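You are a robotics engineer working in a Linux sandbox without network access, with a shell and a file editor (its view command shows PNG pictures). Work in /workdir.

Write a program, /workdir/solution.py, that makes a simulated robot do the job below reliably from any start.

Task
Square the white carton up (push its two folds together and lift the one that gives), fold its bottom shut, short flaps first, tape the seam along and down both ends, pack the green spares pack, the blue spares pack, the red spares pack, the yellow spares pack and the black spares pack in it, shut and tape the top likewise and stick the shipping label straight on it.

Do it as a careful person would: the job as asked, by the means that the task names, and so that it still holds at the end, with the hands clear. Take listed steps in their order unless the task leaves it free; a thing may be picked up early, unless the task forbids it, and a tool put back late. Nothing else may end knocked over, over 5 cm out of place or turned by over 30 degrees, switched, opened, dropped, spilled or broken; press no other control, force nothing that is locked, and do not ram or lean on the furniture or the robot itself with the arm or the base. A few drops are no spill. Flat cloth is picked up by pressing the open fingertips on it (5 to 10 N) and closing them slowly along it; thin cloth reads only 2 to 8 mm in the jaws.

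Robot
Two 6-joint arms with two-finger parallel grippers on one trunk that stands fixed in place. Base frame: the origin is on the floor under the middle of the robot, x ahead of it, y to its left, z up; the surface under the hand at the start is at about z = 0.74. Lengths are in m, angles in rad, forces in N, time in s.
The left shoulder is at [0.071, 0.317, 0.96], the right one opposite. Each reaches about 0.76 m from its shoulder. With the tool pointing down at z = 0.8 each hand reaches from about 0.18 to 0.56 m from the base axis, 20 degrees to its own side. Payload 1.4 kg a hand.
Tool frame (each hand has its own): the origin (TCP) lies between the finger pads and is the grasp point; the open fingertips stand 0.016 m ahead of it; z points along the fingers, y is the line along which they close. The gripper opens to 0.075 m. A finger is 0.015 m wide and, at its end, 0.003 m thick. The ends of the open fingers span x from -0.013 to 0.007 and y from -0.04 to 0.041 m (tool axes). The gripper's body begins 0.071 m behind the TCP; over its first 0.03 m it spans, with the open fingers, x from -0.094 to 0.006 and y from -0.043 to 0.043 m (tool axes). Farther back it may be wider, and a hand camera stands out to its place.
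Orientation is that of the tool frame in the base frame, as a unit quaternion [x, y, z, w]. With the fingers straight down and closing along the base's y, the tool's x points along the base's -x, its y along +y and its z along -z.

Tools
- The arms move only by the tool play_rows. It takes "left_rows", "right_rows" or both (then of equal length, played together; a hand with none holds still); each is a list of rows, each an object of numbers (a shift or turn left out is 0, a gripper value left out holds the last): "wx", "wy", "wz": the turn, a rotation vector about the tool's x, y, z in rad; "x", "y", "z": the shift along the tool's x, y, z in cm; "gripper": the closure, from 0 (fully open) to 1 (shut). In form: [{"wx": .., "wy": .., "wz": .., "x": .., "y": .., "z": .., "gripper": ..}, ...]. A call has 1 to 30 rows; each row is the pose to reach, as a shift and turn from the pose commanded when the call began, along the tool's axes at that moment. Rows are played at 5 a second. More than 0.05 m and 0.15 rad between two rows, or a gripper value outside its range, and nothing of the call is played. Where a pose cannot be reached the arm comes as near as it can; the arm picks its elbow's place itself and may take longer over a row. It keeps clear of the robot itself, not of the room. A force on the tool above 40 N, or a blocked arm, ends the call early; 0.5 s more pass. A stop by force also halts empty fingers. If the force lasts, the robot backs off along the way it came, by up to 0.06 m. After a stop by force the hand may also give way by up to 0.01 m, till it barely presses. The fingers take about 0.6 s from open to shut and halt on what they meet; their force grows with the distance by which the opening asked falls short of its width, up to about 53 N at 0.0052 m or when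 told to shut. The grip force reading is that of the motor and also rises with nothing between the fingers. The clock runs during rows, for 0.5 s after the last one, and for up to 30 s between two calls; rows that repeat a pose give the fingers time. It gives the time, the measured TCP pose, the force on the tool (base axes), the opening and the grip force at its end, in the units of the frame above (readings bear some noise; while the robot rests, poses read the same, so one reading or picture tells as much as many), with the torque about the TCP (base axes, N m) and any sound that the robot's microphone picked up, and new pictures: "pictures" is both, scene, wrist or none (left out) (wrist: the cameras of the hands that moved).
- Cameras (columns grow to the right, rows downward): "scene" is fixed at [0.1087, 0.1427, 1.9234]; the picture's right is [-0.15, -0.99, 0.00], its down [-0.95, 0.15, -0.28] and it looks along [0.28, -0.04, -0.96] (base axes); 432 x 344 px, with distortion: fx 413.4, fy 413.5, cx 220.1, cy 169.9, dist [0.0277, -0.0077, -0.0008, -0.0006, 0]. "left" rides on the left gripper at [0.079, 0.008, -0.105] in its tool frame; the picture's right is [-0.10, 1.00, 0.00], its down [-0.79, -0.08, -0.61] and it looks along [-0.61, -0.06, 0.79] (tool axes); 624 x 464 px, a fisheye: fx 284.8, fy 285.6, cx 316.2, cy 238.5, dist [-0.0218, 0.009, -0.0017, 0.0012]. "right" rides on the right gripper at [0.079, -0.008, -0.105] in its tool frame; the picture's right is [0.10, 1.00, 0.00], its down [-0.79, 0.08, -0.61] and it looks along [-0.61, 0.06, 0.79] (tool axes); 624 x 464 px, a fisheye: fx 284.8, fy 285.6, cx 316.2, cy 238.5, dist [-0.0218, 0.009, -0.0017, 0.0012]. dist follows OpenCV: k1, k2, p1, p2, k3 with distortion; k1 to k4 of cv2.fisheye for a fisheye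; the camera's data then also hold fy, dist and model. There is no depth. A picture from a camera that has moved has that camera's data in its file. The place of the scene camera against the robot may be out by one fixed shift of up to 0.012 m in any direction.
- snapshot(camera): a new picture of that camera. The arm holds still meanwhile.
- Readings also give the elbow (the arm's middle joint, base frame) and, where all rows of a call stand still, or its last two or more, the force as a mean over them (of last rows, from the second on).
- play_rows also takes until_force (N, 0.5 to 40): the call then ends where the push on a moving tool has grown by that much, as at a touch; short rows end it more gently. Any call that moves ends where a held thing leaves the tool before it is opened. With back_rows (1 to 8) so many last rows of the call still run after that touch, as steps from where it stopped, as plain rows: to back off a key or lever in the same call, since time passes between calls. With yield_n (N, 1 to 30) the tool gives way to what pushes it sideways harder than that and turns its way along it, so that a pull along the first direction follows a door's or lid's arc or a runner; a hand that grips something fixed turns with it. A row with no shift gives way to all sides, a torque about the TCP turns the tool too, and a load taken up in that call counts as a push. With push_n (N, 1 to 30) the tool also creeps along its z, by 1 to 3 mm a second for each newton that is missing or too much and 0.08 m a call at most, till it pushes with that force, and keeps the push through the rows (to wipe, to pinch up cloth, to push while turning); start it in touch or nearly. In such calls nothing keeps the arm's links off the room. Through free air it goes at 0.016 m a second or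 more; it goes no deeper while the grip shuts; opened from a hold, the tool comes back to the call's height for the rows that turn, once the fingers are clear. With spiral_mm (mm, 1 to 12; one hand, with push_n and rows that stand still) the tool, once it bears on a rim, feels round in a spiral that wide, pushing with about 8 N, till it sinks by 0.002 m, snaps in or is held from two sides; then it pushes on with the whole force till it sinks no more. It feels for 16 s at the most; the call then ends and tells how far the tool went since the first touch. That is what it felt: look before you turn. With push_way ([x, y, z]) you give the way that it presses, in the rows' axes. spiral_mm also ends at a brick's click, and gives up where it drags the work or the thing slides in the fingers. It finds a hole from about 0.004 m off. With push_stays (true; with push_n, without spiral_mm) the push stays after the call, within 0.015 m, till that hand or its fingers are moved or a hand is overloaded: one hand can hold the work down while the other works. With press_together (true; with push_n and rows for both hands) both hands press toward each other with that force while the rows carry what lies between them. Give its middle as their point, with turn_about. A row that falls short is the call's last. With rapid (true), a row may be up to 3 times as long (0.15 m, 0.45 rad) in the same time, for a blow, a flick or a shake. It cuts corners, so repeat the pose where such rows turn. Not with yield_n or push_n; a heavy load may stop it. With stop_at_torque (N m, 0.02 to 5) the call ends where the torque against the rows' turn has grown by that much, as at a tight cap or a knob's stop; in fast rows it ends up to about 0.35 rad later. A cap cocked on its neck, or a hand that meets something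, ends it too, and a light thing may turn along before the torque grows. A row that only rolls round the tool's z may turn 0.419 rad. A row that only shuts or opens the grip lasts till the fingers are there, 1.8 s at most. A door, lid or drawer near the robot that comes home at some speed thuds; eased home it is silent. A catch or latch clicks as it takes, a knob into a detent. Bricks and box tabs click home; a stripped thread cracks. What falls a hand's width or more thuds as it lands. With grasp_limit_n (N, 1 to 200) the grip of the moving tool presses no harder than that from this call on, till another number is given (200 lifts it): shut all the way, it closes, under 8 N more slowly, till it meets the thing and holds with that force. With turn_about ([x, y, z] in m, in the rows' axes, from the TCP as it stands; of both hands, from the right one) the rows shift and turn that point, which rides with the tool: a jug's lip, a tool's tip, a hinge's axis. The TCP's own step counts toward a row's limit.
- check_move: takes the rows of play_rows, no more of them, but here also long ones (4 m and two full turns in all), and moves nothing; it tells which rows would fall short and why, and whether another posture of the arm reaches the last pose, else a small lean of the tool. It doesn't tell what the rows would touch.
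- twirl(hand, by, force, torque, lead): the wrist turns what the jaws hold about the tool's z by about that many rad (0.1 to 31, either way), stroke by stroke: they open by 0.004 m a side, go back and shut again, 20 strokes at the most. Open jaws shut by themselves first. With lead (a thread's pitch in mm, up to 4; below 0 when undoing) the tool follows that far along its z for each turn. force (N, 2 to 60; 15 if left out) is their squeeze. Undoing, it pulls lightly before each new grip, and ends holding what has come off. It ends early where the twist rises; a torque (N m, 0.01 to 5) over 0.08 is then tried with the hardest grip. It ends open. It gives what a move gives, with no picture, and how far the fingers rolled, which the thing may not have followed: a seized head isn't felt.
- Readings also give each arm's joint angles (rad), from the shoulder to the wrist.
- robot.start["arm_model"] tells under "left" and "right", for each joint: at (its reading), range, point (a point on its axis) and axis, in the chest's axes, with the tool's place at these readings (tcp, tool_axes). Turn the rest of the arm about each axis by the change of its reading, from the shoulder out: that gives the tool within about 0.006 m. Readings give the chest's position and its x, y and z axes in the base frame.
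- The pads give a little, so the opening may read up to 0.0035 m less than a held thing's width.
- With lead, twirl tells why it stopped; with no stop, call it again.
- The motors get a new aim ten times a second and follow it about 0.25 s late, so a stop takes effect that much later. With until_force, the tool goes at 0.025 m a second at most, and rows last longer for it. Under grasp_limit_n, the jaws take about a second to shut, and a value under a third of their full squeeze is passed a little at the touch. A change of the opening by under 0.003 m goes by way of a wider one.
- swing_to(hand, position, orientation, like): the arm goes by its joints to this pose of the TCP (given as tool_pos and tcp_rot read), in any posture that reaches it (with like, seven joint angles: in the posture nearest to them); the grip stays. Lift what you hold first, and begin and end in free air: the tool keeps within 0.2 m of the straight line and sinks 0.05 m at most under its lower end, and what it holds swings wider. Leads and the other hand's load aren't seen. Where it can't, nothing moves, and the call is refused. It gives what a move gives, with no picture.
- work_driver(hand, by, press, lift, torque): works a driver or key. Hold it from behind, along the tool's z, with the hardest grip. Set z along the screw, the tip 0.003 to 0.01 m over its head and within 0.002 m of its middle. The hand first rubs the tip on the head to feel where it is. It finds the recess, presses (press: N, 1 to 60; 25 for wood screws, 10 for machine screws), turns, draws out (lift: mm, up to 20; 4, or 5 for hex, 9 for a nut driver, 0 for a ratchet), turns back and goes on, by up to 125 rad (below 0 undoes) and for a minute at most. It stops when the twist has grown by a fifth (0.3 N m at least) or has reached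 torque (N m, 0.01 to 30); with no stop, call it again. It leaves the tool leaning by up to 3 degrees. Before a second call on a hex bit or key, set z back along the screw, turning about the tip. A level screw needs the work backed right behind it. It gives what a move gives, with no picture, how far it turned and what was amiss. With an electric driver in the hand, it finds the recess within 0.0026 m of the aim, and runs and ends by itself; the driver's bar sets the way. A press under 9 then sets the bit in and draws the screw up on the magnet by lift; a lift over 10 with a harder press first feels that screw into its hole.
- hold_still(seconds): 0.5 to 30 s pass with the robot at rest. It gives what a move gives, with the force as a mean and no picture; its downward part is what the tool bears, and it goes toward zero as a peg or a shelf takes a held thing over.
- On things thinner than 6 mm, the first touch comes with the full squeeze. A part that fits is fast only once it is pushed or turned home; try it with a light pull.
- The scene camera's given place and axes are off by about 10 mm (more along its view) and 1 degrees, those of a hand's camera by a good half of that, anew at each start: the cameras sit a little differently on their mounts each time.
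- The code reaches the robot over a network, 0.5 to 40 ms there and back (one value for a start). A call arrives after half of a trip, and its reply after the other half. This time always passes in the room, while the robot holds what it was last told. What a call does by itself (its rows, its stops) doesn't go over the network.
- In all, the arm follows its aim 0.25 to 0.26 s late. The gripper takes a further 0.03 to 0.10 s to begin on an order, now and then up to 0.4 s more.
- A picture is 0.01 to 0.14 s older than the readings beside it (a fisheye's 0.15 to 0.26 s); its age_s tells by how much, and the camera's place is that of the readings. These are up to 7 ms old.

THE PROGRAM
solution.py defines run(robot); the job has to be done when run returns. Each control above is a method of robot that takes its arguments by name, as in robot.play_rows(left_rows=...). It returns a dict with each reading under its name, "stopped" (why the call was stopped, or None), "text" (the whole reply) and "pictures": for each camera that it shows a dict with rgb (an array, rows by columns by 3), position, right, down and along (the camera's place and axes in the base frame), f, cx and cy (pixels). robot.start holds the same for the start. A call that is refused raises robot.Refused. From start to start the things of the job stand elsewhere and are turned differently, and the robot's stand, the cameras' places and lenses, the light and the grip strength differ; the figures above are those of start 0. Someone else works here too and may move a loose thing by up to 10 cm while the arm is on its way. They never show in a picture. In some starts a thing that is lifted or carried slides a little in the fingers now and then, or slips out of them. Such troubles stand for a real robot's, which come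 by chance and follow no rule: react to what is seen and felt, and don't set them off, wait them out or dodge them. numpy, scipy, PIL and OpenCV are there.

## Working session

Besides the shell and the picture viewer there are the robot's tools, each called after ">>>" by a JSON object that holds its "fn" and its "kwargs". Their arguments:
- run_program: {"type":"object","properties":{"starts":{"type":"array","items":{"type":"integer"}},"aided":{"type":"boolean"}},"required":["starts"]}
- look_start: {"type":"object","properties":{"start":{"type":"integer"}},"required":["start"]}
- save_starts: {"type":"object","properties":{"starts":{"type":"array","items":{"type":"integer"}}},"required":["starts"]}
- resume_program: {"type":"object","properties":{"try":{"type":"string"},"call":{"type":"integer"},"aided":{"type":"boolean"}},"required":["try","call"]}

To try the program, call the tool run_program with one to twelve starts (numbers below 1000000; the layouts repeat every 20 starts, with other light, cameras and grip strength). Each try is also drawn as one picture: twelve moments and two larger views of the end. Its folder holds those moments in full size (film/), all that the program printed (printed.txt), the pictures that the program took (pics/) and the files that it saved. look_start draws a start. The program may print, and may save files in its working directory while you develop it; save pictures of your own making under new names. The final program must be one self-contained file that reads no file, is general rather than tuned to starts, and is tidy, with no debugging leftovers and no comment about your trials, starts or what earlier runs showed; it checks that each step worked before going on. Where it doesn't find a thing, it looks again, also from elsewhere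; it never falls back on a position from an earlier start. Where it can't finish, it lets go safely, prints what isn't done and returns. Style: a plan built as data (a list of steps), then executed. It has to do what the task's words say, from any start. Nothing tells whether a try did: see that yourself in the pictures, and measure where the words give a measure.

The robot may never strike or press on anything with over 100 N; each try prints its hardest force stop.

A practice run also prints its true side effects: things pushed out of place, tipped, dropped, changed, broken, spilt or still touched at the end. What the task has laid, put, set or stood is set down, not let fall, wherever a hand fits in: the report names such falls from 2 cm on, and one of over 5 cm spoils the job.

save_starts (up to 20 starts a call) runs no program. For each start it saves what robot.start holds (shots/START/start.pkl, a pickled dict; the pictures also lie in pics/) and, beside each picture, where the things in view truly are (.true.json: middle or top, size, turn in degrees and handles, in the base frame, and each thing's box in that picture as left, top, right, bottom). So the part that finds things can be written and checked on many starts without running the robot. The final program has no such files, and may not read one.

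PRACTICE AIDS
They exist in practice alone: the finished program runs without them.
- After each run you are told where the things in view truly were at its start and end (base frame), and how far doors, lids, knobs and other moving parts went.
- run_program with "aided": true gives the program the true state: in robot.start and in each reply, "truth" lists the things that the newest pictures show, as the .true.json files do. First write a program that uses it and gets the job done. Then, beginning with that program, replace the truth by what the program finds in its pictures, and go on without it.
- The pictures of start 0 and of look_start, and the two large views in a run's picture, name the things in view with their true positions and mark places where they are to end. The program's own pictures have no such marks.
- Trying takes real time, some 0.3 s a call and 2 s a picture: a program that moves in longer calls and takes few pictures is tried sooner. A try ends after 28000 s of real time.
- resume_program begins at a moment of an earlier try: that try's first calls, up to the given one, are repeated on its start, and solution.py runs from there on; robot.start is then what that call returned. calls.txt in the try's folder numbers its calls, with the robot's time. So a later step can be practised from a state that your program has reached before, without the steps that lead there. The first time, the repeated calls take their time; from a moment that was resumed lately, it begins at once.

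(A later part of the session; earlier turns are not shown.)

```bash
cd /workdir; cat src/g_eyes.py; ls runs/125_start182 runs/125_start182/film
```

```text
from d_see import *
from f_plan import *

USUAL_ERRORS = np.r_[0.006, 0.01, 0.012, 0.06, 0.025, 0.04, [0.02] * 3, [0.006] * 3, [0.01] * 3]
TIP_CORNERS = np.array([[0.0058, side * 0.039, 0.0155] for side in (-1, 1)])
WIDE, CLOSE = (40, 28, 18, 10, 6, 4), (12, 7, 4)
MISFIT = 0.025


class Eyes:
    """Looks with the hands' cameras and keeps the places of the things up to date."""

    def __init__(self, planner):
        self.planner, self.rig, self.things = planner, planner.rig, planner.things
        self.table_colours, self.doubted, self.vouched = {}, None, None

    def view(self, arm):
        """A new picture by this hand, once it has come to rest, with the robot masked out."""
        self.rig.settle()
        picture = self.rig.robot.snapshot(camera=arm.hand)["pictures"][arm.hand]
        if arm not in self.table_colours:
            self.table_colours[arm] = table_colour(Camera(picture, *arm.camera(arm.q)))
        view = View(arm, picture, self.table_colours[arm])
        own, other = (self.planner.outline(each, each.q) for each in (arm, self.rig.other(arm)))
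        view.hide_balls(np.r_[own[UPPER_ARM], other])
        view.hide(corners_of(TRUNK[0]))
        fingers = np.split(own[FINGERS], 2)
        for part in (*fingers, np.r_[fingers[0][-3:], fingers[1][-3:], own[FINGERS.stop:][:6]]):
            view.hide((part[:, None, :3] + (part[:, None, 3:] + 0.002) * block(2)).reshape(-1, 3))
        return view

    def look(self, arms, target, distance=0.32, slope=55, swing=0, spread=0.0, grip=None):
        """Views of a point, or of one beside it for each hand, from about this far, this steeply and this much from the hand's own side."""
        changes = sorted(product((0, 1, 2, -1), (0, 1, -1, 2), (0, 1, -1, 2, -2), (0, 2, -2)), key=np.linalg.norm)
        options = [(distance + 0.04 * d, slope + 10 * s, swing + 20 * w, 20 * r) for d, s, w, r in changes]
        goals, partner = {}, () if len(arms) == 2 else None
        for arm in arms:
            aim = lambda *option: [self.planner.viewpoint(arm, target + Y * arm.side * spread, *option)]
            goals[arm] = aim(*self.planner.choose(arm, "look", options, aim, partner=partner))[0].but(grip=grip)
            partner = self.planner.posed(arm, goals[arm])
        self.planner.go(goals)
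        return [self.view(arm) for arm in arms]

    def fingertips(self, views):
        """The pixels of a hand's open fingertips: the ends of what stays dark in all of its views."""
        light = np.max([view.log[..., 1] for view in views], axis=0)
        tips = []
        for u, v in views[0].pixels(Frame(*views[0].arm.pose(views[0].q))(TIP_CORNERS)).astype(int) - 35:
            rows, columns = np.nonzero(cv2.resize(light[v:v + 70, u:u + 70], None, fx=4, fy=4, interpolation=cv2.INTER_CUBIC) < -0.45)
            if not len(rows):
                raise Trouble("a fingertip does not show in its hand's pictures")
            tips.append([u + (columns[rows < rows.min() + 6].mean() - 1.5) / 4, v + (rows.min() - 1.5) / 4])
        return np.array(tips)

    def calibrate(self, views, things, reaches):
        """Find how each arm's readings and camera are off, from varied views of the same things."""
        own = {arm: [view for view in views if view.arm is arm] for arm in self.rig.arms}
        tips = {arm: self.fingertips(own[arm]) for arm in own}
        middles = {arm: arm_base(arm.hand) + [0.3, 0, -0.15] for arm in own}

        def place_cameras(errors):
            doubts = []
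            for arm, arm_errors in zip(own, np.split(errors, 2)):
                arm.errors = arm_errors
                for view in own[arm]:
                    view.p, view.R = arm.camera(view.q)
                doubts += [arm.errors / USUAL_ERRORS, (view.pixels(Frame(*arm.pose(view.q))(TIP_CORNERS)) - tips[arm]).ravel() / 0.6,
                           (arm.pose(joints_for(arm.hand, middles[arm], DOWN)[0])[0] - middles[arm]) / 0.002]
            return np.concatenate(doubts)

        matches = fit(views, things, reaches, np.concatenate([arm.errors for arm in own]), place_cameras)
        for arm in own:
            arm.goal = Goal(*arm.pose(arm.aim))
        return matches

    def spot(self, thing, views, low, high, level=TABLE, yaws=None):
        """Place a thing where the views show it within an area; gives how well they do, or 0."""
        match, frame = search(views, thing.pattern, low, high, rad(thing.yaws if yaws is None else yaws), level)
        seen = thing.moved(frame)
        edges = match >= 0.48 and (fit(views, [seen], CLOSE)[0] if thing.outlines else 8)
        if edges < 8:
            return 0
        thing.frame = seen.frame
        return match * edges

    def likeliest(self, name, views, middle, within, level=TABLE):
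        """A thing the way up that the views show best round a point, and how well they do."""
        guises = overturned(name) or [deepcopy(self.things[name])]
        return max(((guise, self.spot(guise, views, middle[:2] - within, middle[:2] + within, level)) for guise in guises), key=lambda pair: pair[1])

    def find(self, arm, name):
        """Look for a thing round its last place, on the table or on a pack, from one side after another; gives the views that show it."""
        thing, last, views = self.things[name], self.things[name].frame, []
        for distance, slope, swing, within in ((0.28, 65, 0, 0.13), (0.38, 60, 40, 0.25), (0.4, 55, -30, 0.4)):
            views += self.look([arm], last(thing.centre), distance, slope, swing, grip=0)
            seen, score = self.likeliest(name, views, last.p, within)
            for pack in {self.things.get(colour) for colour in PACKS} - {None, thing}:
                if score and box_gaps(seen.frame.balls(seen.balls()), pack.boxes()).min() < -0.016:
                    perched, perched_score = self.likeliest(name, views, seen.frame.p, 0.025, pack.frame(pack.size)[2])
                    seen = perched if perched_score > score / 2 else seen
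            if score > 9:
                vars(thing).update(vars(seen))
                return views
        raise Trouble(f"the {name} is not to be seen")

    def find_inside(self, arm, colour, levels):
        """A pack as it lies in the open carton, on one of these levels, placed in the carton's axes; None if it is not there."""
        carton = self.things["carton"].frame
        for swing in (0, 60):
            view, = views = self.look([arm], carton.p, 0.38, 80, swing, grip=0)
            light, floor = view.log.max(2), carton(grid(np.linspace(-0.07, 0.07), np.linspace(-0.11, 0.11), FLOOR))
            view.maps["black"] = np.uint8(255 * ramp(light - np.quantile(view.sample(floor, light), 0.35), -0.45, -0.75))
            found = []
            for pack, level in product(overturned(colour), levels):
                pattern = [*pack.pattern[:2], ("not " + colour, pack.size[2], patch(*pack.size[:2] / 2 + 0.012, rim=0.006))]
                found.append((*search(views, pattern, carton.p[:2] - [0.07, 0.11], carton.p[:2] + [0.07, 0.11], rad(range(0, 180, 10)), TABLE + level), pack))
            match, frame, pack = max(found, key=lambda each: each[0])
            if match > 0.5:
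                pack.frame = Frame(carton.local(frame.p), carton.R.T @ frame.R)
                return pack

    def confirm(self, arm, name):
        """See from where the hand is that a thing is still there, and exactly where, unless a better look has just settled that doubt."""
        thing, last = self.things[name], self.things[name].frame
        settled, self.vouched = last is self.vouched, None
        if not (self.spot(thing, [self.view(arm)], last.p[:2] - 0.015, last.p[:2] + 0.015, last.p[2], np.degrees(last.yaw) + np.arange(-12, 13, 4)) or settled):
            self.find(arm, name)
            if np.linalg.norm(thing.frame.p - last.p) < 0.01:
                self.vouched = thing.frame
            raise Trouble(f"the {name} was not where it had been")

    def misfit(self, views, carton, slack=0.0):
        """How much of the views contradicts a supposed carton: table seen in it, and card seen beside it."""
        filled = [corners_of(box, 0.012 + slack) for name, thing in {**self.things, "carton": carton}.items() if name != "table" for box in thing.boxes()]
        table_top = self.things["table"].frame(block([*2 * (HALF_TABLE - 0.06), 0]))
        body = carton.frame(carton.solids[0] - slack * np.sign(carton.solids[0] - carton.centre) * [1, 1, 0])
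        wrong, area = 0, 2000
        for view in views:
            inside = view.within(body) & view.clear
            if carton.raised():
                inside &= ~view.cover(np.vstack(carton.raised()))
            beside = view.cover(table_top) & view.cover(carton.frame(resting((0.5, 0.7, 0.3)))) & ~view.cover(*filled) & view.clear
            tableness = view.maps["table"].astype(int) - view.maps["wall"]
            amiss = inside & (tableness > 100) | beside & (tableness < -150)
            wrong += np.sum(cv2.erode(amiss, np.ones((5, 5))))
            area += np.sum(inside)
        return wrong / area

    def match_carton(self, views, carton, shift):
        """How many points of a carton's outline match the views once it is fitted to them from beside its place, and that fit."""
        carton = carton.but(frame=carton.frame.then([*shift, 0]))
        matches = fit(views, [carton], WIDE)[0]
        return matches * (self.misfit(views, carton) < MISFIT), carton

    def find_carton(self, arms=None, others=()):
        """Look at the carton from one side after another, till it is found as supposed or as one of the others; gives the views."""
        supposed = self.things["carton"]
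        for distance, slope, swing in ((0.42, 55, 20), (0.46, 60, 45), (0.46, 65, -10)):
            views = self.look(arms or self.rig.arms, supposed.frame(supposed.centre * [1, 1, 0]), distance, slope, swing, 0.05)
            for shift in sorted(product((0, -0.08, 0.08), repeat=2), key=np.linalg.norm):
                matches, carton = max((self.match_carton(views, carton, shift) for carton in (supposed, *others)),
                                      key=lambda match: match[0] * (1.3 if match[1].stance == supposed.stance else 1))
                if matches >= 20 * len(views):
                    self.things["carton"] = carton
                    return views
        raise Trouble(f"the carton is not to be seen as it should be ({supposed.stance})")

    def confirm_carton(self, *arms):
        """See from where the hands are that the carton is still there, unless a better look has since settled that doubt."""
        carton = self.things["carton"]
        settled = self.doubted not in (None, carton) and carton.off(self.doubted) < 0.008
        if not settled and self.misfit([self.view(arm) for arm in arms], carton, 0.006) > MISFIT:
            self.doubted = carton
            raise Trouble("the carton was not where it had been")

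    def roller_offset(self, arm, along):
        """How far the tape on the gun's roller is to the side of the seam, seen by a hand that looks along the seam; None if it does not show."""
        view, top, across = self.view(arm), self.things["carton"].top, np.arange(-0.07, 0.07, 0.0005)
        ahead = grid(across, np.linspace(0.03, 0.08, 16), SKIN)
        lines = [top(ahead @ rz(slant) + Y * max(along, -0.065)) for slant in np.linspace(-0.08, 0.08, 9)]
        light = np.transpose([view.sample(points, view.log[..., 1].copy()).mean(1) for points in lines])
        dark = cv2.morphologyEx(light, cv2.MORPH_BLACKHAT, np.ones((17, 1))).max(1) * (np.abs(across) < 0.02)
        seam = across[np.argmax(dark)] if dark.max() > 0.06 else 0
        heights = sorted(np.arange(min(-0.003, 0.4 * (along + HALF_LENGTH)), 0.04, 0.001), key=lambda height: abs(height - 0.003))
        levels = view.sample(top(grid(across, heights, along + 0.012)[..., [0, 2, 1]]), view.map("tape")).T > 100
        spans = [across[level][[0, -1]] - seam for level in levels if level.sum() > np.clip(levels.sum(1).max() - 14, 50, 86)][:12]
        if len(spans) < 5:
            return None
        low, high = np.median(spans, axis=0)
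        hidden = TAPE_WIDTH - (high - low)
        return (low + high + np.sign(low + high) * hidden * (hidden > 0.006)) / 2

    def taped(self, views):
        """The least share of the seam, and of a stretch over the edge and down either end, that the views show covered with tape."""
        top, shares = self.things["carton"].top, []
        seam, beyond = (grid([-0.006, 0.006], np.arange(*span, 0.002), SKIN) for span in ((-0.115, 0.115), (HALF_LENGTH - 0.01, HALF_LENGTH + 0.044)))
        end = beyond - np.maximum(beyond[..., 1:2] - HALF_LENGTH - SKIN, 0) * (Y + UP)
        for normal, points in ((UP, seam), (Y, end), (-Y, end * [1, -1, 1])):
            facing = [view for view in views if (top.local(view.p) - points[0, 0]) @ normal > 0.03]
            seen = [np.array([view.shows("tape", top(points + Y * slack)) for view in facing]) for slack in (-0.006, 0, 0.006)]
            shares.append(max(np.sum(each > 0.4) / max(np.isfinite(each).sum(), 1) for each in seen))
        return min(shares)

    def label_offered(self, arm):
        """Look whether the label lies on its feeder."""
        label = self.things["feeder"].frame.then(UP * FEEDER_TOP)
        return np.nanmean(self.look([arm], label.p, 0.3, 60)[0].shows("pale", label(patch(0.035, 0.03, 0.015)[None]))) > 0.5

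    def label_slant(self, views):
        """The angle, in degrees, between the carton's edges and the lines of print on its top."""
        points = grid(np.arange(-0.08, 0.08, 0.001), np.arange(-0.11, 0.11, 0.001), SKIN)
        angles, sharpness, area = np.arange(-45, 45.0), 0, 0
        for view in views:
            light, clear = (view.sample(self.things["carton"].top(points), image) for image in (view.log[..., 0].copy(), view.clear))
            ink = points[(cv2.morphologyEx(light, cv2.MORPH_BLACKHAT, np.ones((11, 11))) > 0.12) & (clear > 0)]
            lines = [np.histogram(ink @ rz(rad(angle))[:, 1], np.arange(-0.1505, 0.15, 0.002))[0] for angle in angles]
            sharpness, area = sharpness + np.sum(np.diff(lines) ** 2, axis=1), max(area, len(ink))
        if area < 320:
            raise Trouble("the label does not show on the carton")
        return angles[np.argmax(sharpness)]
runs/125_start182:
calls.txt
film
film.png
pics
printed.txt
solution.py

runs/125_start182/film:
00_0s.png
01_41s.png
02_79s.png
03_169s.png
04_240s.png
05_352s.png
06_493s.png
07_686s.png
08_898s.png
09_1115s.png
10_1306s.png
11_1493s.png
```

```bash
cd /workdir/w; python - <<'E'
import glob,cv2,numpy as np,os
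d='/workdir/runs/125_start182'
fs=sorted(glob.glob(d+'/pics/*.png'),key=lambda f:int(os.path.basename(f).split('_')[0]))
ims=[cv2.resize(cv2.imread(f)[40:250,190:430],None,fx=2.4,fy=2.4,interpolation=cv2.INTER_CUBIC) for f in fs[-2:]]
cv2.imwrite('a.png',np.hstack(ims))
E
grep -n snapshot ../runs/125_start172/calls.txt | tail -40 | cut -c1-100; cat ../src/e_world.py | sed -n 1,150p; cat sol_dev.py; cat pics2.py
```

```text
230:230 404.5 s snapshot
231:231 404.6 s snapshot
238:238 432.5 s snapshot
239:239 432.5 s snapshot
242:242 436.0 s snapshot
243:243 436.1 s snapshot
270:270 482.8 s snapshot
274:274 490.2 s snapshot
287:287 514.4 s snapshot
290:290 517.8 s snapshot
295:295 530.0 s snapshot
300:300 542.7 s snapshot
301:301 542.8 s snapshot
306:306 552.7 s snapshot
310:310 560.1 s snapshot
315:315 570.6 s snapshot
316:316 570.7 s snapshot
321:321 581.1 s snapshot
332:332 602.5 s snapshot
336:336 611.8 s snapshot
346:346 630.6 s snapshot
349:349 636.9 s snapshot
352:352 642.5 s snapshot
357:357 652.9 s snapshot
358:358 652.9 s snapshot
363:363 663.0 s snapshot
371:371 677.7 s snapshot
372:372 677.7 s snapshot
377:377 687.8 s snapshot
380:380 693.3 s snapshot
385:385 703.6 s snapshot
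386:386 703.7 s snapshot
391:391 714.0 s snapshot
394:394 719.4 s snapshot
399:399 729.9 s snapshot
400:400 730.0 s snapshot
405:405 740.2 s snapshot
413:413 754.8 s snapshot
414:414 754.9 s snapshot
419:419 765.4 s snapshot
from b_body import *

HALF_WIDTH, HALF_LENGTH, HALF_DEPTH, FLAP, SKIN = 0.087, 0.122, 0.0505, 0.085, 0.002
HALF_TUBE = HALF_DEPTH + FLAP
SHORT_HINGE, FLOOR = -0.0035, 0.009
LEFT_FOLD, RIGHT_FOLD = 0.1178, -0.286
PACKS = {"green": (0.09, 0.052, 0.04), "blue": (0.085, 0.05, 0.032), "red": (0.075, 0.045, 0.026),
         "yellow": (0.062, 0.04, 0.03), "black": (0.06, 0.036, 0.024)}
LABEL = (0.114, 0.076, 0.0)
FEEDER_TOP = 0.075
ROLL, ROLLER, TAPE_WIDTH = np.array([0.13, 0.027, 0.029]), np.array([0.232, -0.03, 0.029]), 0.048
GUN_LIES = {"side": Frame([0, 0, 0]), "other side": Frame([0, 0, 2 * ROLL[2]], rx(np.pi)),
            "back": Frame([0, -ROLL[2], 0.032], ry(rad(-20.5)) @ rx(-np.pi / 2)), "belly": Frame([0, ROLL[2], 0.018], ry(rad(-6.3)) @ rx(np.pi / 2))}
HALF_TABLE = np.array([0.35, 0.625])


def block(size, middle=(0, 0, 0)):
    """The eight corners of a box."""
    return (np.indices((2, 2, 2)).reshape(3, -1).T - 0.5) * size + middle


def resting(size, x=0.0, y=0.0):
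    return block(size, (x, y, size[2] / 2))


def corners_of(box, margin=0.0):
    return Frame(box[:, 3], box[:, :3])(block(2 * (box[:, 4] + margin)))


def drum(middle, radius, heights, count=20):
    return np.array([middle + rz(a) @ [radius, 0, z] for a in np.arange(count) * 2 * np.pi / count for z in heights])


def grid(xs, ys, z=0.0):
    return np.stack(np.broadcast_arrays(np.asarray(xs)[:, None], ys, z), -1)


def patch(half_x, half_y, x=0.0, y=0.0, rim=1.0):
    """Points that fill a rectangle, or a band this wide along the inside of its rim."""
    points = grid(*(np.linspace(-half, half, 1 + int(half / 0.001)) for half in (half_x, half_y))).reshape(-1, 3)
    return points[(np.abs(points[:, :2]) > [half_x - rim, half_y - rim]).any(1)] + [x, y, 0]


def ring(inner, outer, middle):
    points = patch(outer, outer)
    return points[np.abs(2 * np.linalg.norm(points, axis=1) - inner - outer) <= outer - inner] + middle * [1, 1, 0]


class Thing:
    """Something that stands on the table.

    solids are the corners of the boxes that it fills; outlines are (corners, look inside, look outside) of convex parts
    whose edges show in pictures; pattern is (look, height, points) for what shows from above, at one of its yaws (degrees).
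    A thing that gets carried has a width in the jaws, and a weight that acts at its middle.
    """

    def __init__(self, solids, outlines=(), pattern=(), yaws=(), width=0.0, weight=0.0, frame=None):
        self.solids, self.outlines, self.pattern, self.yaws = solids, outlines, pattern, yaws
        self.width, self.weight, self.frame = width, weight, frame

    @property
    def centre(self):
        return np.vstack(self.solids).mean(0)

    @property
    def size(self):
        return np.ptp(np.vstack(self.solids), axis=0)

    def boxes(self):
        return [self.frame.box(np.ptp(part, axis=0), (part.max(0) + part.min(0)) / 2) for part in self.solids]

    def balls(self):
        """Balls, in its own axes, that outline it."""
        balls = []
        for part in self.solids:
            radius = np.clip(np.ptp(part, axis=0).min() / 2, 0.002, 0.016)
            steps = [np.linspace(a + radius, b - radius, 1 + int((b - a) / 0.033)) for a, b in zip(part.min(0), part.max(0))]
            balls += [[*middle, radius] for middle in product(*steps)]
        return np.array(balls)

    def moved(self, frame):
        return Thing(self.solids, self.outlines, frame=frame)


def make_pack(colour, face="label"):
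    """A spares pack with its label, its base or a side up."""
    length, width, height = size = np.take(PACKS[colour], (0, 2, 1) if face == "side" else (0, 1, 2))
    return Thing([resting(size)], [(resting(size), "not table", "table")],
                 [(colour, height, patch(length / 2, width / 2, rim=0.005)),
                  ("pale" if face == "label" else colour, height, patch(length / 2 - 0.008, width / 2 - 0.008)),
                  ("table", height / 2, patch(length / 2 + 0.025, width / 2 + 0.025, rim=0.012))], range(0, 180, 8), width, 0.7)


def make_gun(lie="side"):
    """The tape gun lying in one of its ways, x along the handle from the handle's middle."""
    frame = GUN_LIES[lie]
    roll, roller, tail, neck = frame([ROLL, ROLLER, [-0.035, 0, ROLL[2]], [0.025, 0, ROLL[2]]])
    handle = frame(block((0.124, 0.023, 0.032), (0, 0, ROLL[2])))
    head = [block(np.abs(frame.R.round()) @ size, frame(middle))
            for size, middle in (((0.106, 0.06, 0.056), ROLL), ((0.06, 0.106, 0.056), ROLL), ((0.07, 0.036, 0.056), ROLLER + [-0.021, 0.004, 0]))]
    tape = drum(ROLL, 0.053, (-0.024, 0.024))
    if lie == "side":
        pattern = [("red", 0.045, patch(0.055, 0.008)), ("tape", 0.054, ring(0.039, 0.05, roll)), ("red", 0.055, ring(0, 0.033, roll))]
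    elif lie == "other side":
        pattern = [("red", 0.045, patch(0.055, 0.008)), ("tape", 0.054, ring(0.039, 0.05, roll)), ("not tape", 0.055, ring(0, 0.033, roll))]
    else:
        pattern = [(look, z + radius, patch(*half, x)) for look, (x, _, z), radius, *half in (
            ("red", tail, 0.008, 0.02, 0.01), ("red", neck, 0.008, 0.02, 0.01), ("tape", roll, 0.048, 0.025, 0.021), ("tape", roller, 0.006, 0.006, 0.018))]
        tape = np.r_[tape, drum(ROLLER, 0.013, (-0.024, 0.024), 8)]
    gun = Thing([handle, *head], [(handle, "red", "not red"), (frame(tape), "tape", "table")], pattern, range(0, 360, 8), 0.023 if "side" in lie else 0.054, 3.8)
    gun.lie, gun.height = lie, roll[2] + (0.029 if "side" in lie else 0.053)
    return gun


def make_feeder():
    """The label feeder, x along the offered label from that label's middle and away from its free end."""
    label = block(LABEL, (0, 0, FEEDER_TOP))
    return Thing([resting((0.118, 0.12, FEEDER_TOP), 0.027), label], [(label, "card", "not card")],
                 [("pale", FEEDER_TOP, patch(0.055, 0.036, rim=0.006)), ("black", FEEDER_TOP, patch(0.008, 0.05, 0.07)),
                  ("black", FEEDER_TOP, np.r_[patch(0.04, 0.006, 0.02, 0.048), patch(0.04, 0.006, 0.02, -0.048)]),
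                  ("pale", FEEDER_TOP, patch(0.008, 0.034, -0.046))], range(-72, 73, 6))


def make_sheet():
    """The instruction sheet that leans back on its stand, from the middle of its foot."""
    steps = [resting((0.2 - 0.025 * k, 0.43, 0.045 * (k + 1)), 0.1 + 0.0125 * k) for k in range(6)]
    face = np.array([[0.15 * k, y, 0.003 + 0.255 * k] for y in (-0.21, 0.21) for k in (0, 1)])
    return Thing(steps, [(face, "card", "table")],
                 [("card", 0, patch(0.008, 0.2, 0.012)), ("table", 0, patch(0.008, 0.2, -0.012))]
                 + [(look, 0, patch(0.008, 0.015, 0.012, side * y)) for look, y in (("card", 0.19), ("table", 0.232)) for side in (1, -1)], range(-21, 22, 3))


def make_table():
    """The table from its middle, with the wall that may stand at its right end."""
    end = -HALF_TABLE[1]
    return Thing([block((2.0, 0.2, 2.0), (0, end - 0.1, 0))], [],
                 [("table", 0, patch(*HALF_TABLE - 0.002, rim=0.024)), ("not table", 0, patch(*HALF_TABLE + 0.026, rim=0.024)),
                  ("table", 0, patch(0.3, 0.012, 0, end + 0.014)), ("not table", 0, patch(0.3, 0.012, 0, end - 0.014))], range(-4, 5))


def overturned(name):
    """The other ways in which a thing may lie once it has fallen."""
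    if name in PACKS:
        return [make_pack(name, face) for face in ("label", "side", "base")]
    return [make_gun(lie) for lie in GUN_LIES if name == "gun"]


def tipped(lie):
    """How the tape gun is leaned from one way of lying, so that it settles on its proper side, or from the other side on its back."""
    on, angle = {"side": (lie, 0), "back": (lie, 60), "belly": (lie, -60), "other side": ("back", -18)}[lie]
import sys; sys.path.insert(0,'/workdir/src')
from dev2 import *
run=runner(attempts=6)
import sys,glob,cv2,numpy as np,os
d=sorted(glob.glob(f'/workdir/runs/{sys.argv[1]}*'))[-1]
sn=[int(l.split()[0]) for l in open(d+'/calls.txt') if 'snapshot' in l]; fs=sorted(glob.glob(d+'/pics/*.png'),key=lambda f:int(os.path.basename(f).split('_')[0]))[-len(sn):]; F=dict(zip(sn,fs))
sc=float(([a[1:] for a in sys.argv[2:] if a[0]=='s'] or [.66])[0])
ims=[cv2.resize(cv2.imread(F[int(a)]),None,fx=sc,fy=sc,interpolation=cv2.INTER_AREA) for a in sys.argv[2:] if a[0]!='s']; c=min(len(ims),int(2/sc))
while len(ims)%c: ims.append(ims[0]*0)
cv2.imwrite('a.png',np.vstack([np.hstack(ims[i:i+c]) for i in range(0,len(ims),c)]))
```

View /workdir/w/a.png

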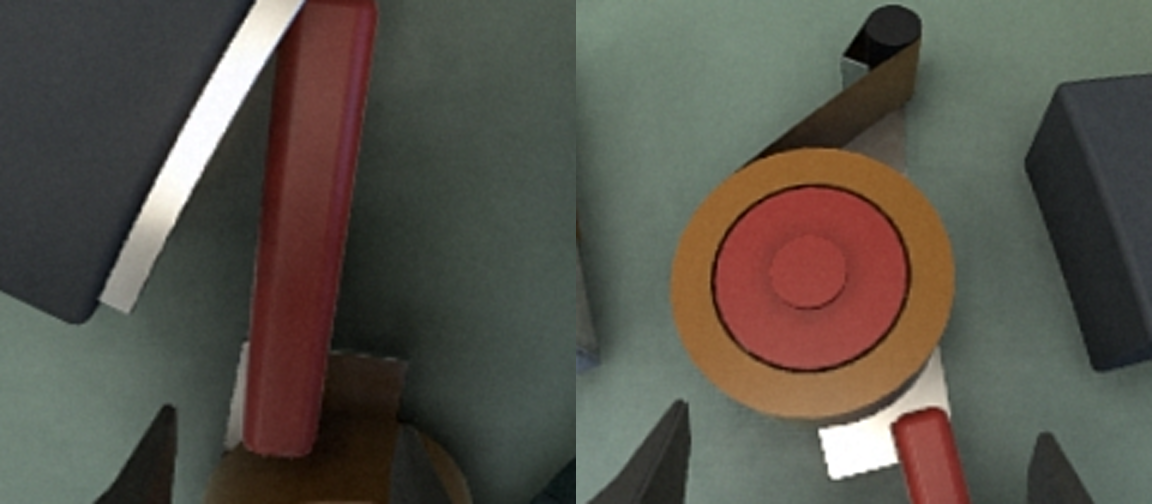

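```bash
cd /workdir/w; python - <<'E'
import glob,cv2,numpy as np,os
d='/workdir/runs/125_start182'
num=lambda f:int(os.path.basename(f).split('_')[0])
fs=sorted(glob.glob(d+'/pics/*.png'),key=num)
pairs=[(a,b) for a,b in zip(fs,fs[1:]) if 'left' in a and 'right' in b and num(b)==num(a)+1]
ims=[cv2.resize(cv2.imread(f)[40:250,190:430],None,fx=2,fy=2,interpolation=cv2.INTER_CUBIC) for f in pairs[-1]]
cv2.imwrite('b.png',np.hstack(ims))
E
python pics2.py 125_start172 287 290 295 306 310 321 332 336 346 349 352 363 377 380 391 405 s0.5; sed -n 148,160p ../src/e_world.py; cat ../src/dev2.py; grep -n "def tape_seam" -A75 ../src/l_carton.py
```

```text
def tipped(lie):
    """How the tape gun is leaned from one way of lying, so that it settles on its proper side, or from the other side on its back."""
    on, angle = {"side": (lie, 0), "back": (lie, 60), "belly": (lie, -60), "other side": ("back", -18)}[lie]
    edge, upright, lying = -Y * np.sign(angle) * ROLL[2], GUN_LIES[on], GUN_LIES[lie].inverse()
    return Frame(edge, rx(rad(angle))).then(upright.p - edge, upright.R).then(lying.p, lying.R)


UNSEEN = Thing([resting((1.0, 2.0, 0.08), 0.6), resting((0.5, 2.0, 0.3), 0.8), block((2.0, 0.2, 2.0), (0.5, -0.57, 0))], frame=standing(0, 0, 0))
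FLAP_WAYS = {"far": X, "near": -X, "left": Y, "right": -Y}
FLAT_SECTION = [(LEFT_FOLD, 0), (LEFT_FOLD, 0.0078), (-0.05, 0.0137), (RIGHT_FOLD, 0.0137), (RIGHT_FOLD, 0.006), (-0.12, 0)]
SECTION = [(a * (HALF_WIDTH + notch), b * (HALF_LENGTH - notch)) for a, b, notch in product((1, -1), (1, -1), (SKIN, -SKIN))]


"""development runner: runs steps of PLAN with logging, checkpoints for resume"""
from n_run import *
from dev import Spy,sys,time,pickle,glob,os,traceback
import copy as cp, g_eyes, b_rig, io
def key(r): return np.r_[r['clock']*.0002,r['left_tool_pos'],r['right_tool_pos'],r['left_gripper_width'],r['right_gripper_width']]
def freeze(job):
    r,l,v=job.rig.robot,job.rig.last,job.__dict__.pop('first_views',None); job.rig.robot=job.rig.last=None
    b=pickle.dumps(job); job.rig.robot,job.rig.last,job.first_views=r,l,v; return b
def diff(f,p,yaw,per=360): return '(%+.0f %+.0f %+.1f)'%(*(1000*(f.p[:2]-np.array(p)[:2])),wrap(np.degrees(f.yaw)-yaw,per))
LOG=io.StringIO()
def log(*a): print(*a,file=LOG)
def where(): return next((f'{f.name}:{f.lineno}' for f in traceback.extract_stack()[::-1] if os.path.basename(f.filename)[:2] in('k_','l_','m_','j_') and f.name not in('move','go')),'')
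def instrument(S):
    if hasattr(Rig,'_play'): return
    Rig._play,Eyes._misfit,search0,fit0=Rig.play,Eyes.misfit,g_eyes.search,g_eyes.fit
    def play(g,paths,**k):
        try: g._play(paths,**k)
        finally:
            r=g.last; log(f'#{g.robot.n} t={r["clock"]:.0f} {where()}',*[f'{a.hand[0].upper()} e{((a.where(a.goal.point)-a.goal.spot)*1000).round().astype(int)} F{np.round(r[a.hand+"_contact_force"]).astype(int)} w{a.width*1000:.1f} m{a.margin(a.goal):.2f}' for a in paths],r.get('heard',''),r['stopped'] or '')
    def misfit(e,v,c,*a): m=e._misfit(v,c,*a); log(f'   #{e.rig.robot.n} misfit {m:.3f}',c.stance,c.slant,c.frame.p[:2],'%.1f'%np.degrees(c.frame.yaw)); return m
    def search(*a): r=search0(*a); log('   search %.2f'%r[0],a[1][0][0]); return r
    def fit(v,t,re,*a): r=fit0(v,t,re,*a); LOG.write(f'   fit {r} {len(v)}'+'\n'*(re is CLOSE or len(v)>5)); return r
    taped0=Eyes.taped
    def taped(*a): r=taped0(*a); log('   taped %.2f'%r); return r
    Eyes.taped=taped; ro0=Eyes.roller_offset
    def ro(*a): r=ro0(*a); log('   roller',r and round(r*1000,1)); return r
    Eyes.roller_offset=ro
    Rig.play,Eyes.misfit,g_eyes.search,g_eyes.fit=play,misfit,search,fit
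def state(S,job):
    T=S.T; o=''
    for n,t in job.things.items():
        if n in PACKS and n in T: o+=n[:3]+diff(t.frame,T[n]['centre'],T[n]['yaw'],180)
        if n=='gun' and 'handles' in T.get('red tape gun',{}): o+=' gun'+diff(t.frame,T['red tape gun']['handles'][0],T['red tape gun']['yaw'])
        if n=='feeder' and 'shipping label' in T: o+=' lab'+diff(t.frame,T['shipping label']['centre'],T['shipping label']['yaw']+90)
        if n=='carton' and t.stance in('on flaps','upright') and 'inside' in T: o+=' box'+diff(t.frame,T['inside']['top'],T['inside']['yaw']+90,180)
    return o+' '+' '.join(''.join(w[0] for w in n.split())+f"={t['now']:.0f}" for n,t in sorted(T.items()) if 'now' in t and t['n']>=S.n-3)
def upgrade(job):
    job.__dict__.setdefault('label_hold',None); job.__dict__.setdefault('blocked',[]); job.stowed=job.stowed if isinstance(job.stowed,dict) else dict(zip(PACKS,job.stowed)); t=job.things.get('table')
    if t and abs(t.centre[1]+.1)<1e-6: job.things['table']=make_table(); job.things['table'].frame=t.frame.then([*HALF_TABLE,0])
    [a.__dict__.setdefault('refused',[]) for a in job.arms]
    job.__dict__.setdefault('tape_runs',[]); job.fallen=set(job.fallen); g=job.things.get('gun')
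    job.__dict__.setdefault('gun_doubted',False); job.__dict__.setdefault('missed',[])
    if g: g.__dict__.setdefault('lie','side'); g.__dict__.setdefault('height',.056); job.__dict__.setdefault('gun_place',g.frame)
    return job
def runner(until=99,extra=None,attempts=1,skip=(),before=None):
    def run(robot):
        S=Spy(robot); S.say=log; instrument(S); marks=[]; first=0
        if robot.start.get('clock',0)>0:
            best=(9,None)
            for f in sorted(glob.glob('/workdir/runs/*/job.pkl'))[-40:]:
                for k,*a in pickle.load(open(f,'rb')):
                    d=np.abs(k-key(robot.start)).max()
                    if d<=best[0]: best=(d,a)
            if best[0]>.003: print('NO MATCH',best[0])
            first,b,S.n,T=best[1]; job=upgrade(pickle.loads(b)); S.T={**T,**S.T}; job.rig.robot=S; [a.__dict__.setdefault('astray',False) for a in job.arms]; job.rig.note(robot.start)
            if 'carton' in job.things and job.carton.stance=='flat': job.carton.slant=2
            job.eyes.__dict__.setdefault('doubted',None); job.eyes.__dict__.setdefault('vouched',None); job.__dict__.setdefault('fallen',{}); job.__dict__.setdefault('stowed',[])
            first=[s[0] for s in PLAN].index(first)+1
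        else: job=Job(S); job.rig.last=robot.start
        try:
            if before: before(S,job)
            for i,(what,action,*args) in list(enumerate(PLAN))[first:until]:
                if i in skip: continue
                for k in range(attempts):
                    job.retrying=k>0
                    try: action(job,*args); break
                    except Trouble as e:
                        if k==attempts-1: raise
                        print('TROUBLE',S.n,i,e); log('TROUBLE',e); any(attempt(job,recover) for _ in range(4))
                marks.append((key(job.rig.last),what,freeze(job),S.n,dict(S.T)))
                log(f'== {i} {what}',state(S,job)); print(S.n,end=' ')
            if extra: extra(S,job)
        except Exception: print('\n',[f'{f.name}:{f.lineno}' for f in traceback.extract_tb(sys.exc_info()[2])][1:],repr(sys.exc_info()[1])[:200])
        finally:
            pickle.dump(marks,open('job.pkl','wb')); pickle.dump(S.log,open('log.pkl','wb')); open('trace.txt','w').write(LOG.getvalue()); print('t',job.rig.last['clock'],'real',round(time.time()-S.t0))
    return run
355:def tape_seam(job, station):
356-    """See that the seam gets taped; on a second try, first bring the gun and the carton back to their places."""
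357-    if job.retrying:
358-        locate(job)
359-        ready = bring_gun(job, job.gun_place, 0.15)
360-        if not (stands_at(job, station, 0.025) and in_gun_reach(job, 0.04)):
361-            slide(job, station, 4)
362-        if not (ready or bring_gun(job, job.gun_place)):
363-            ready_gun(job)
364-        if is_taped(job):
365-            job.carton.flaps.update(far=90, near=90)
366-            return
367-        hold_seam(job)
368-    try:
369-        run_gun(job, station)
370-        if not is_taped(job):
371-            raise Trouble("the tape does not cover the seam and both ends")
372-    except Trouble:
373-        job.carton.flaps.update(far=SPRUNG, near=SPRUNG)
374-        raise
```

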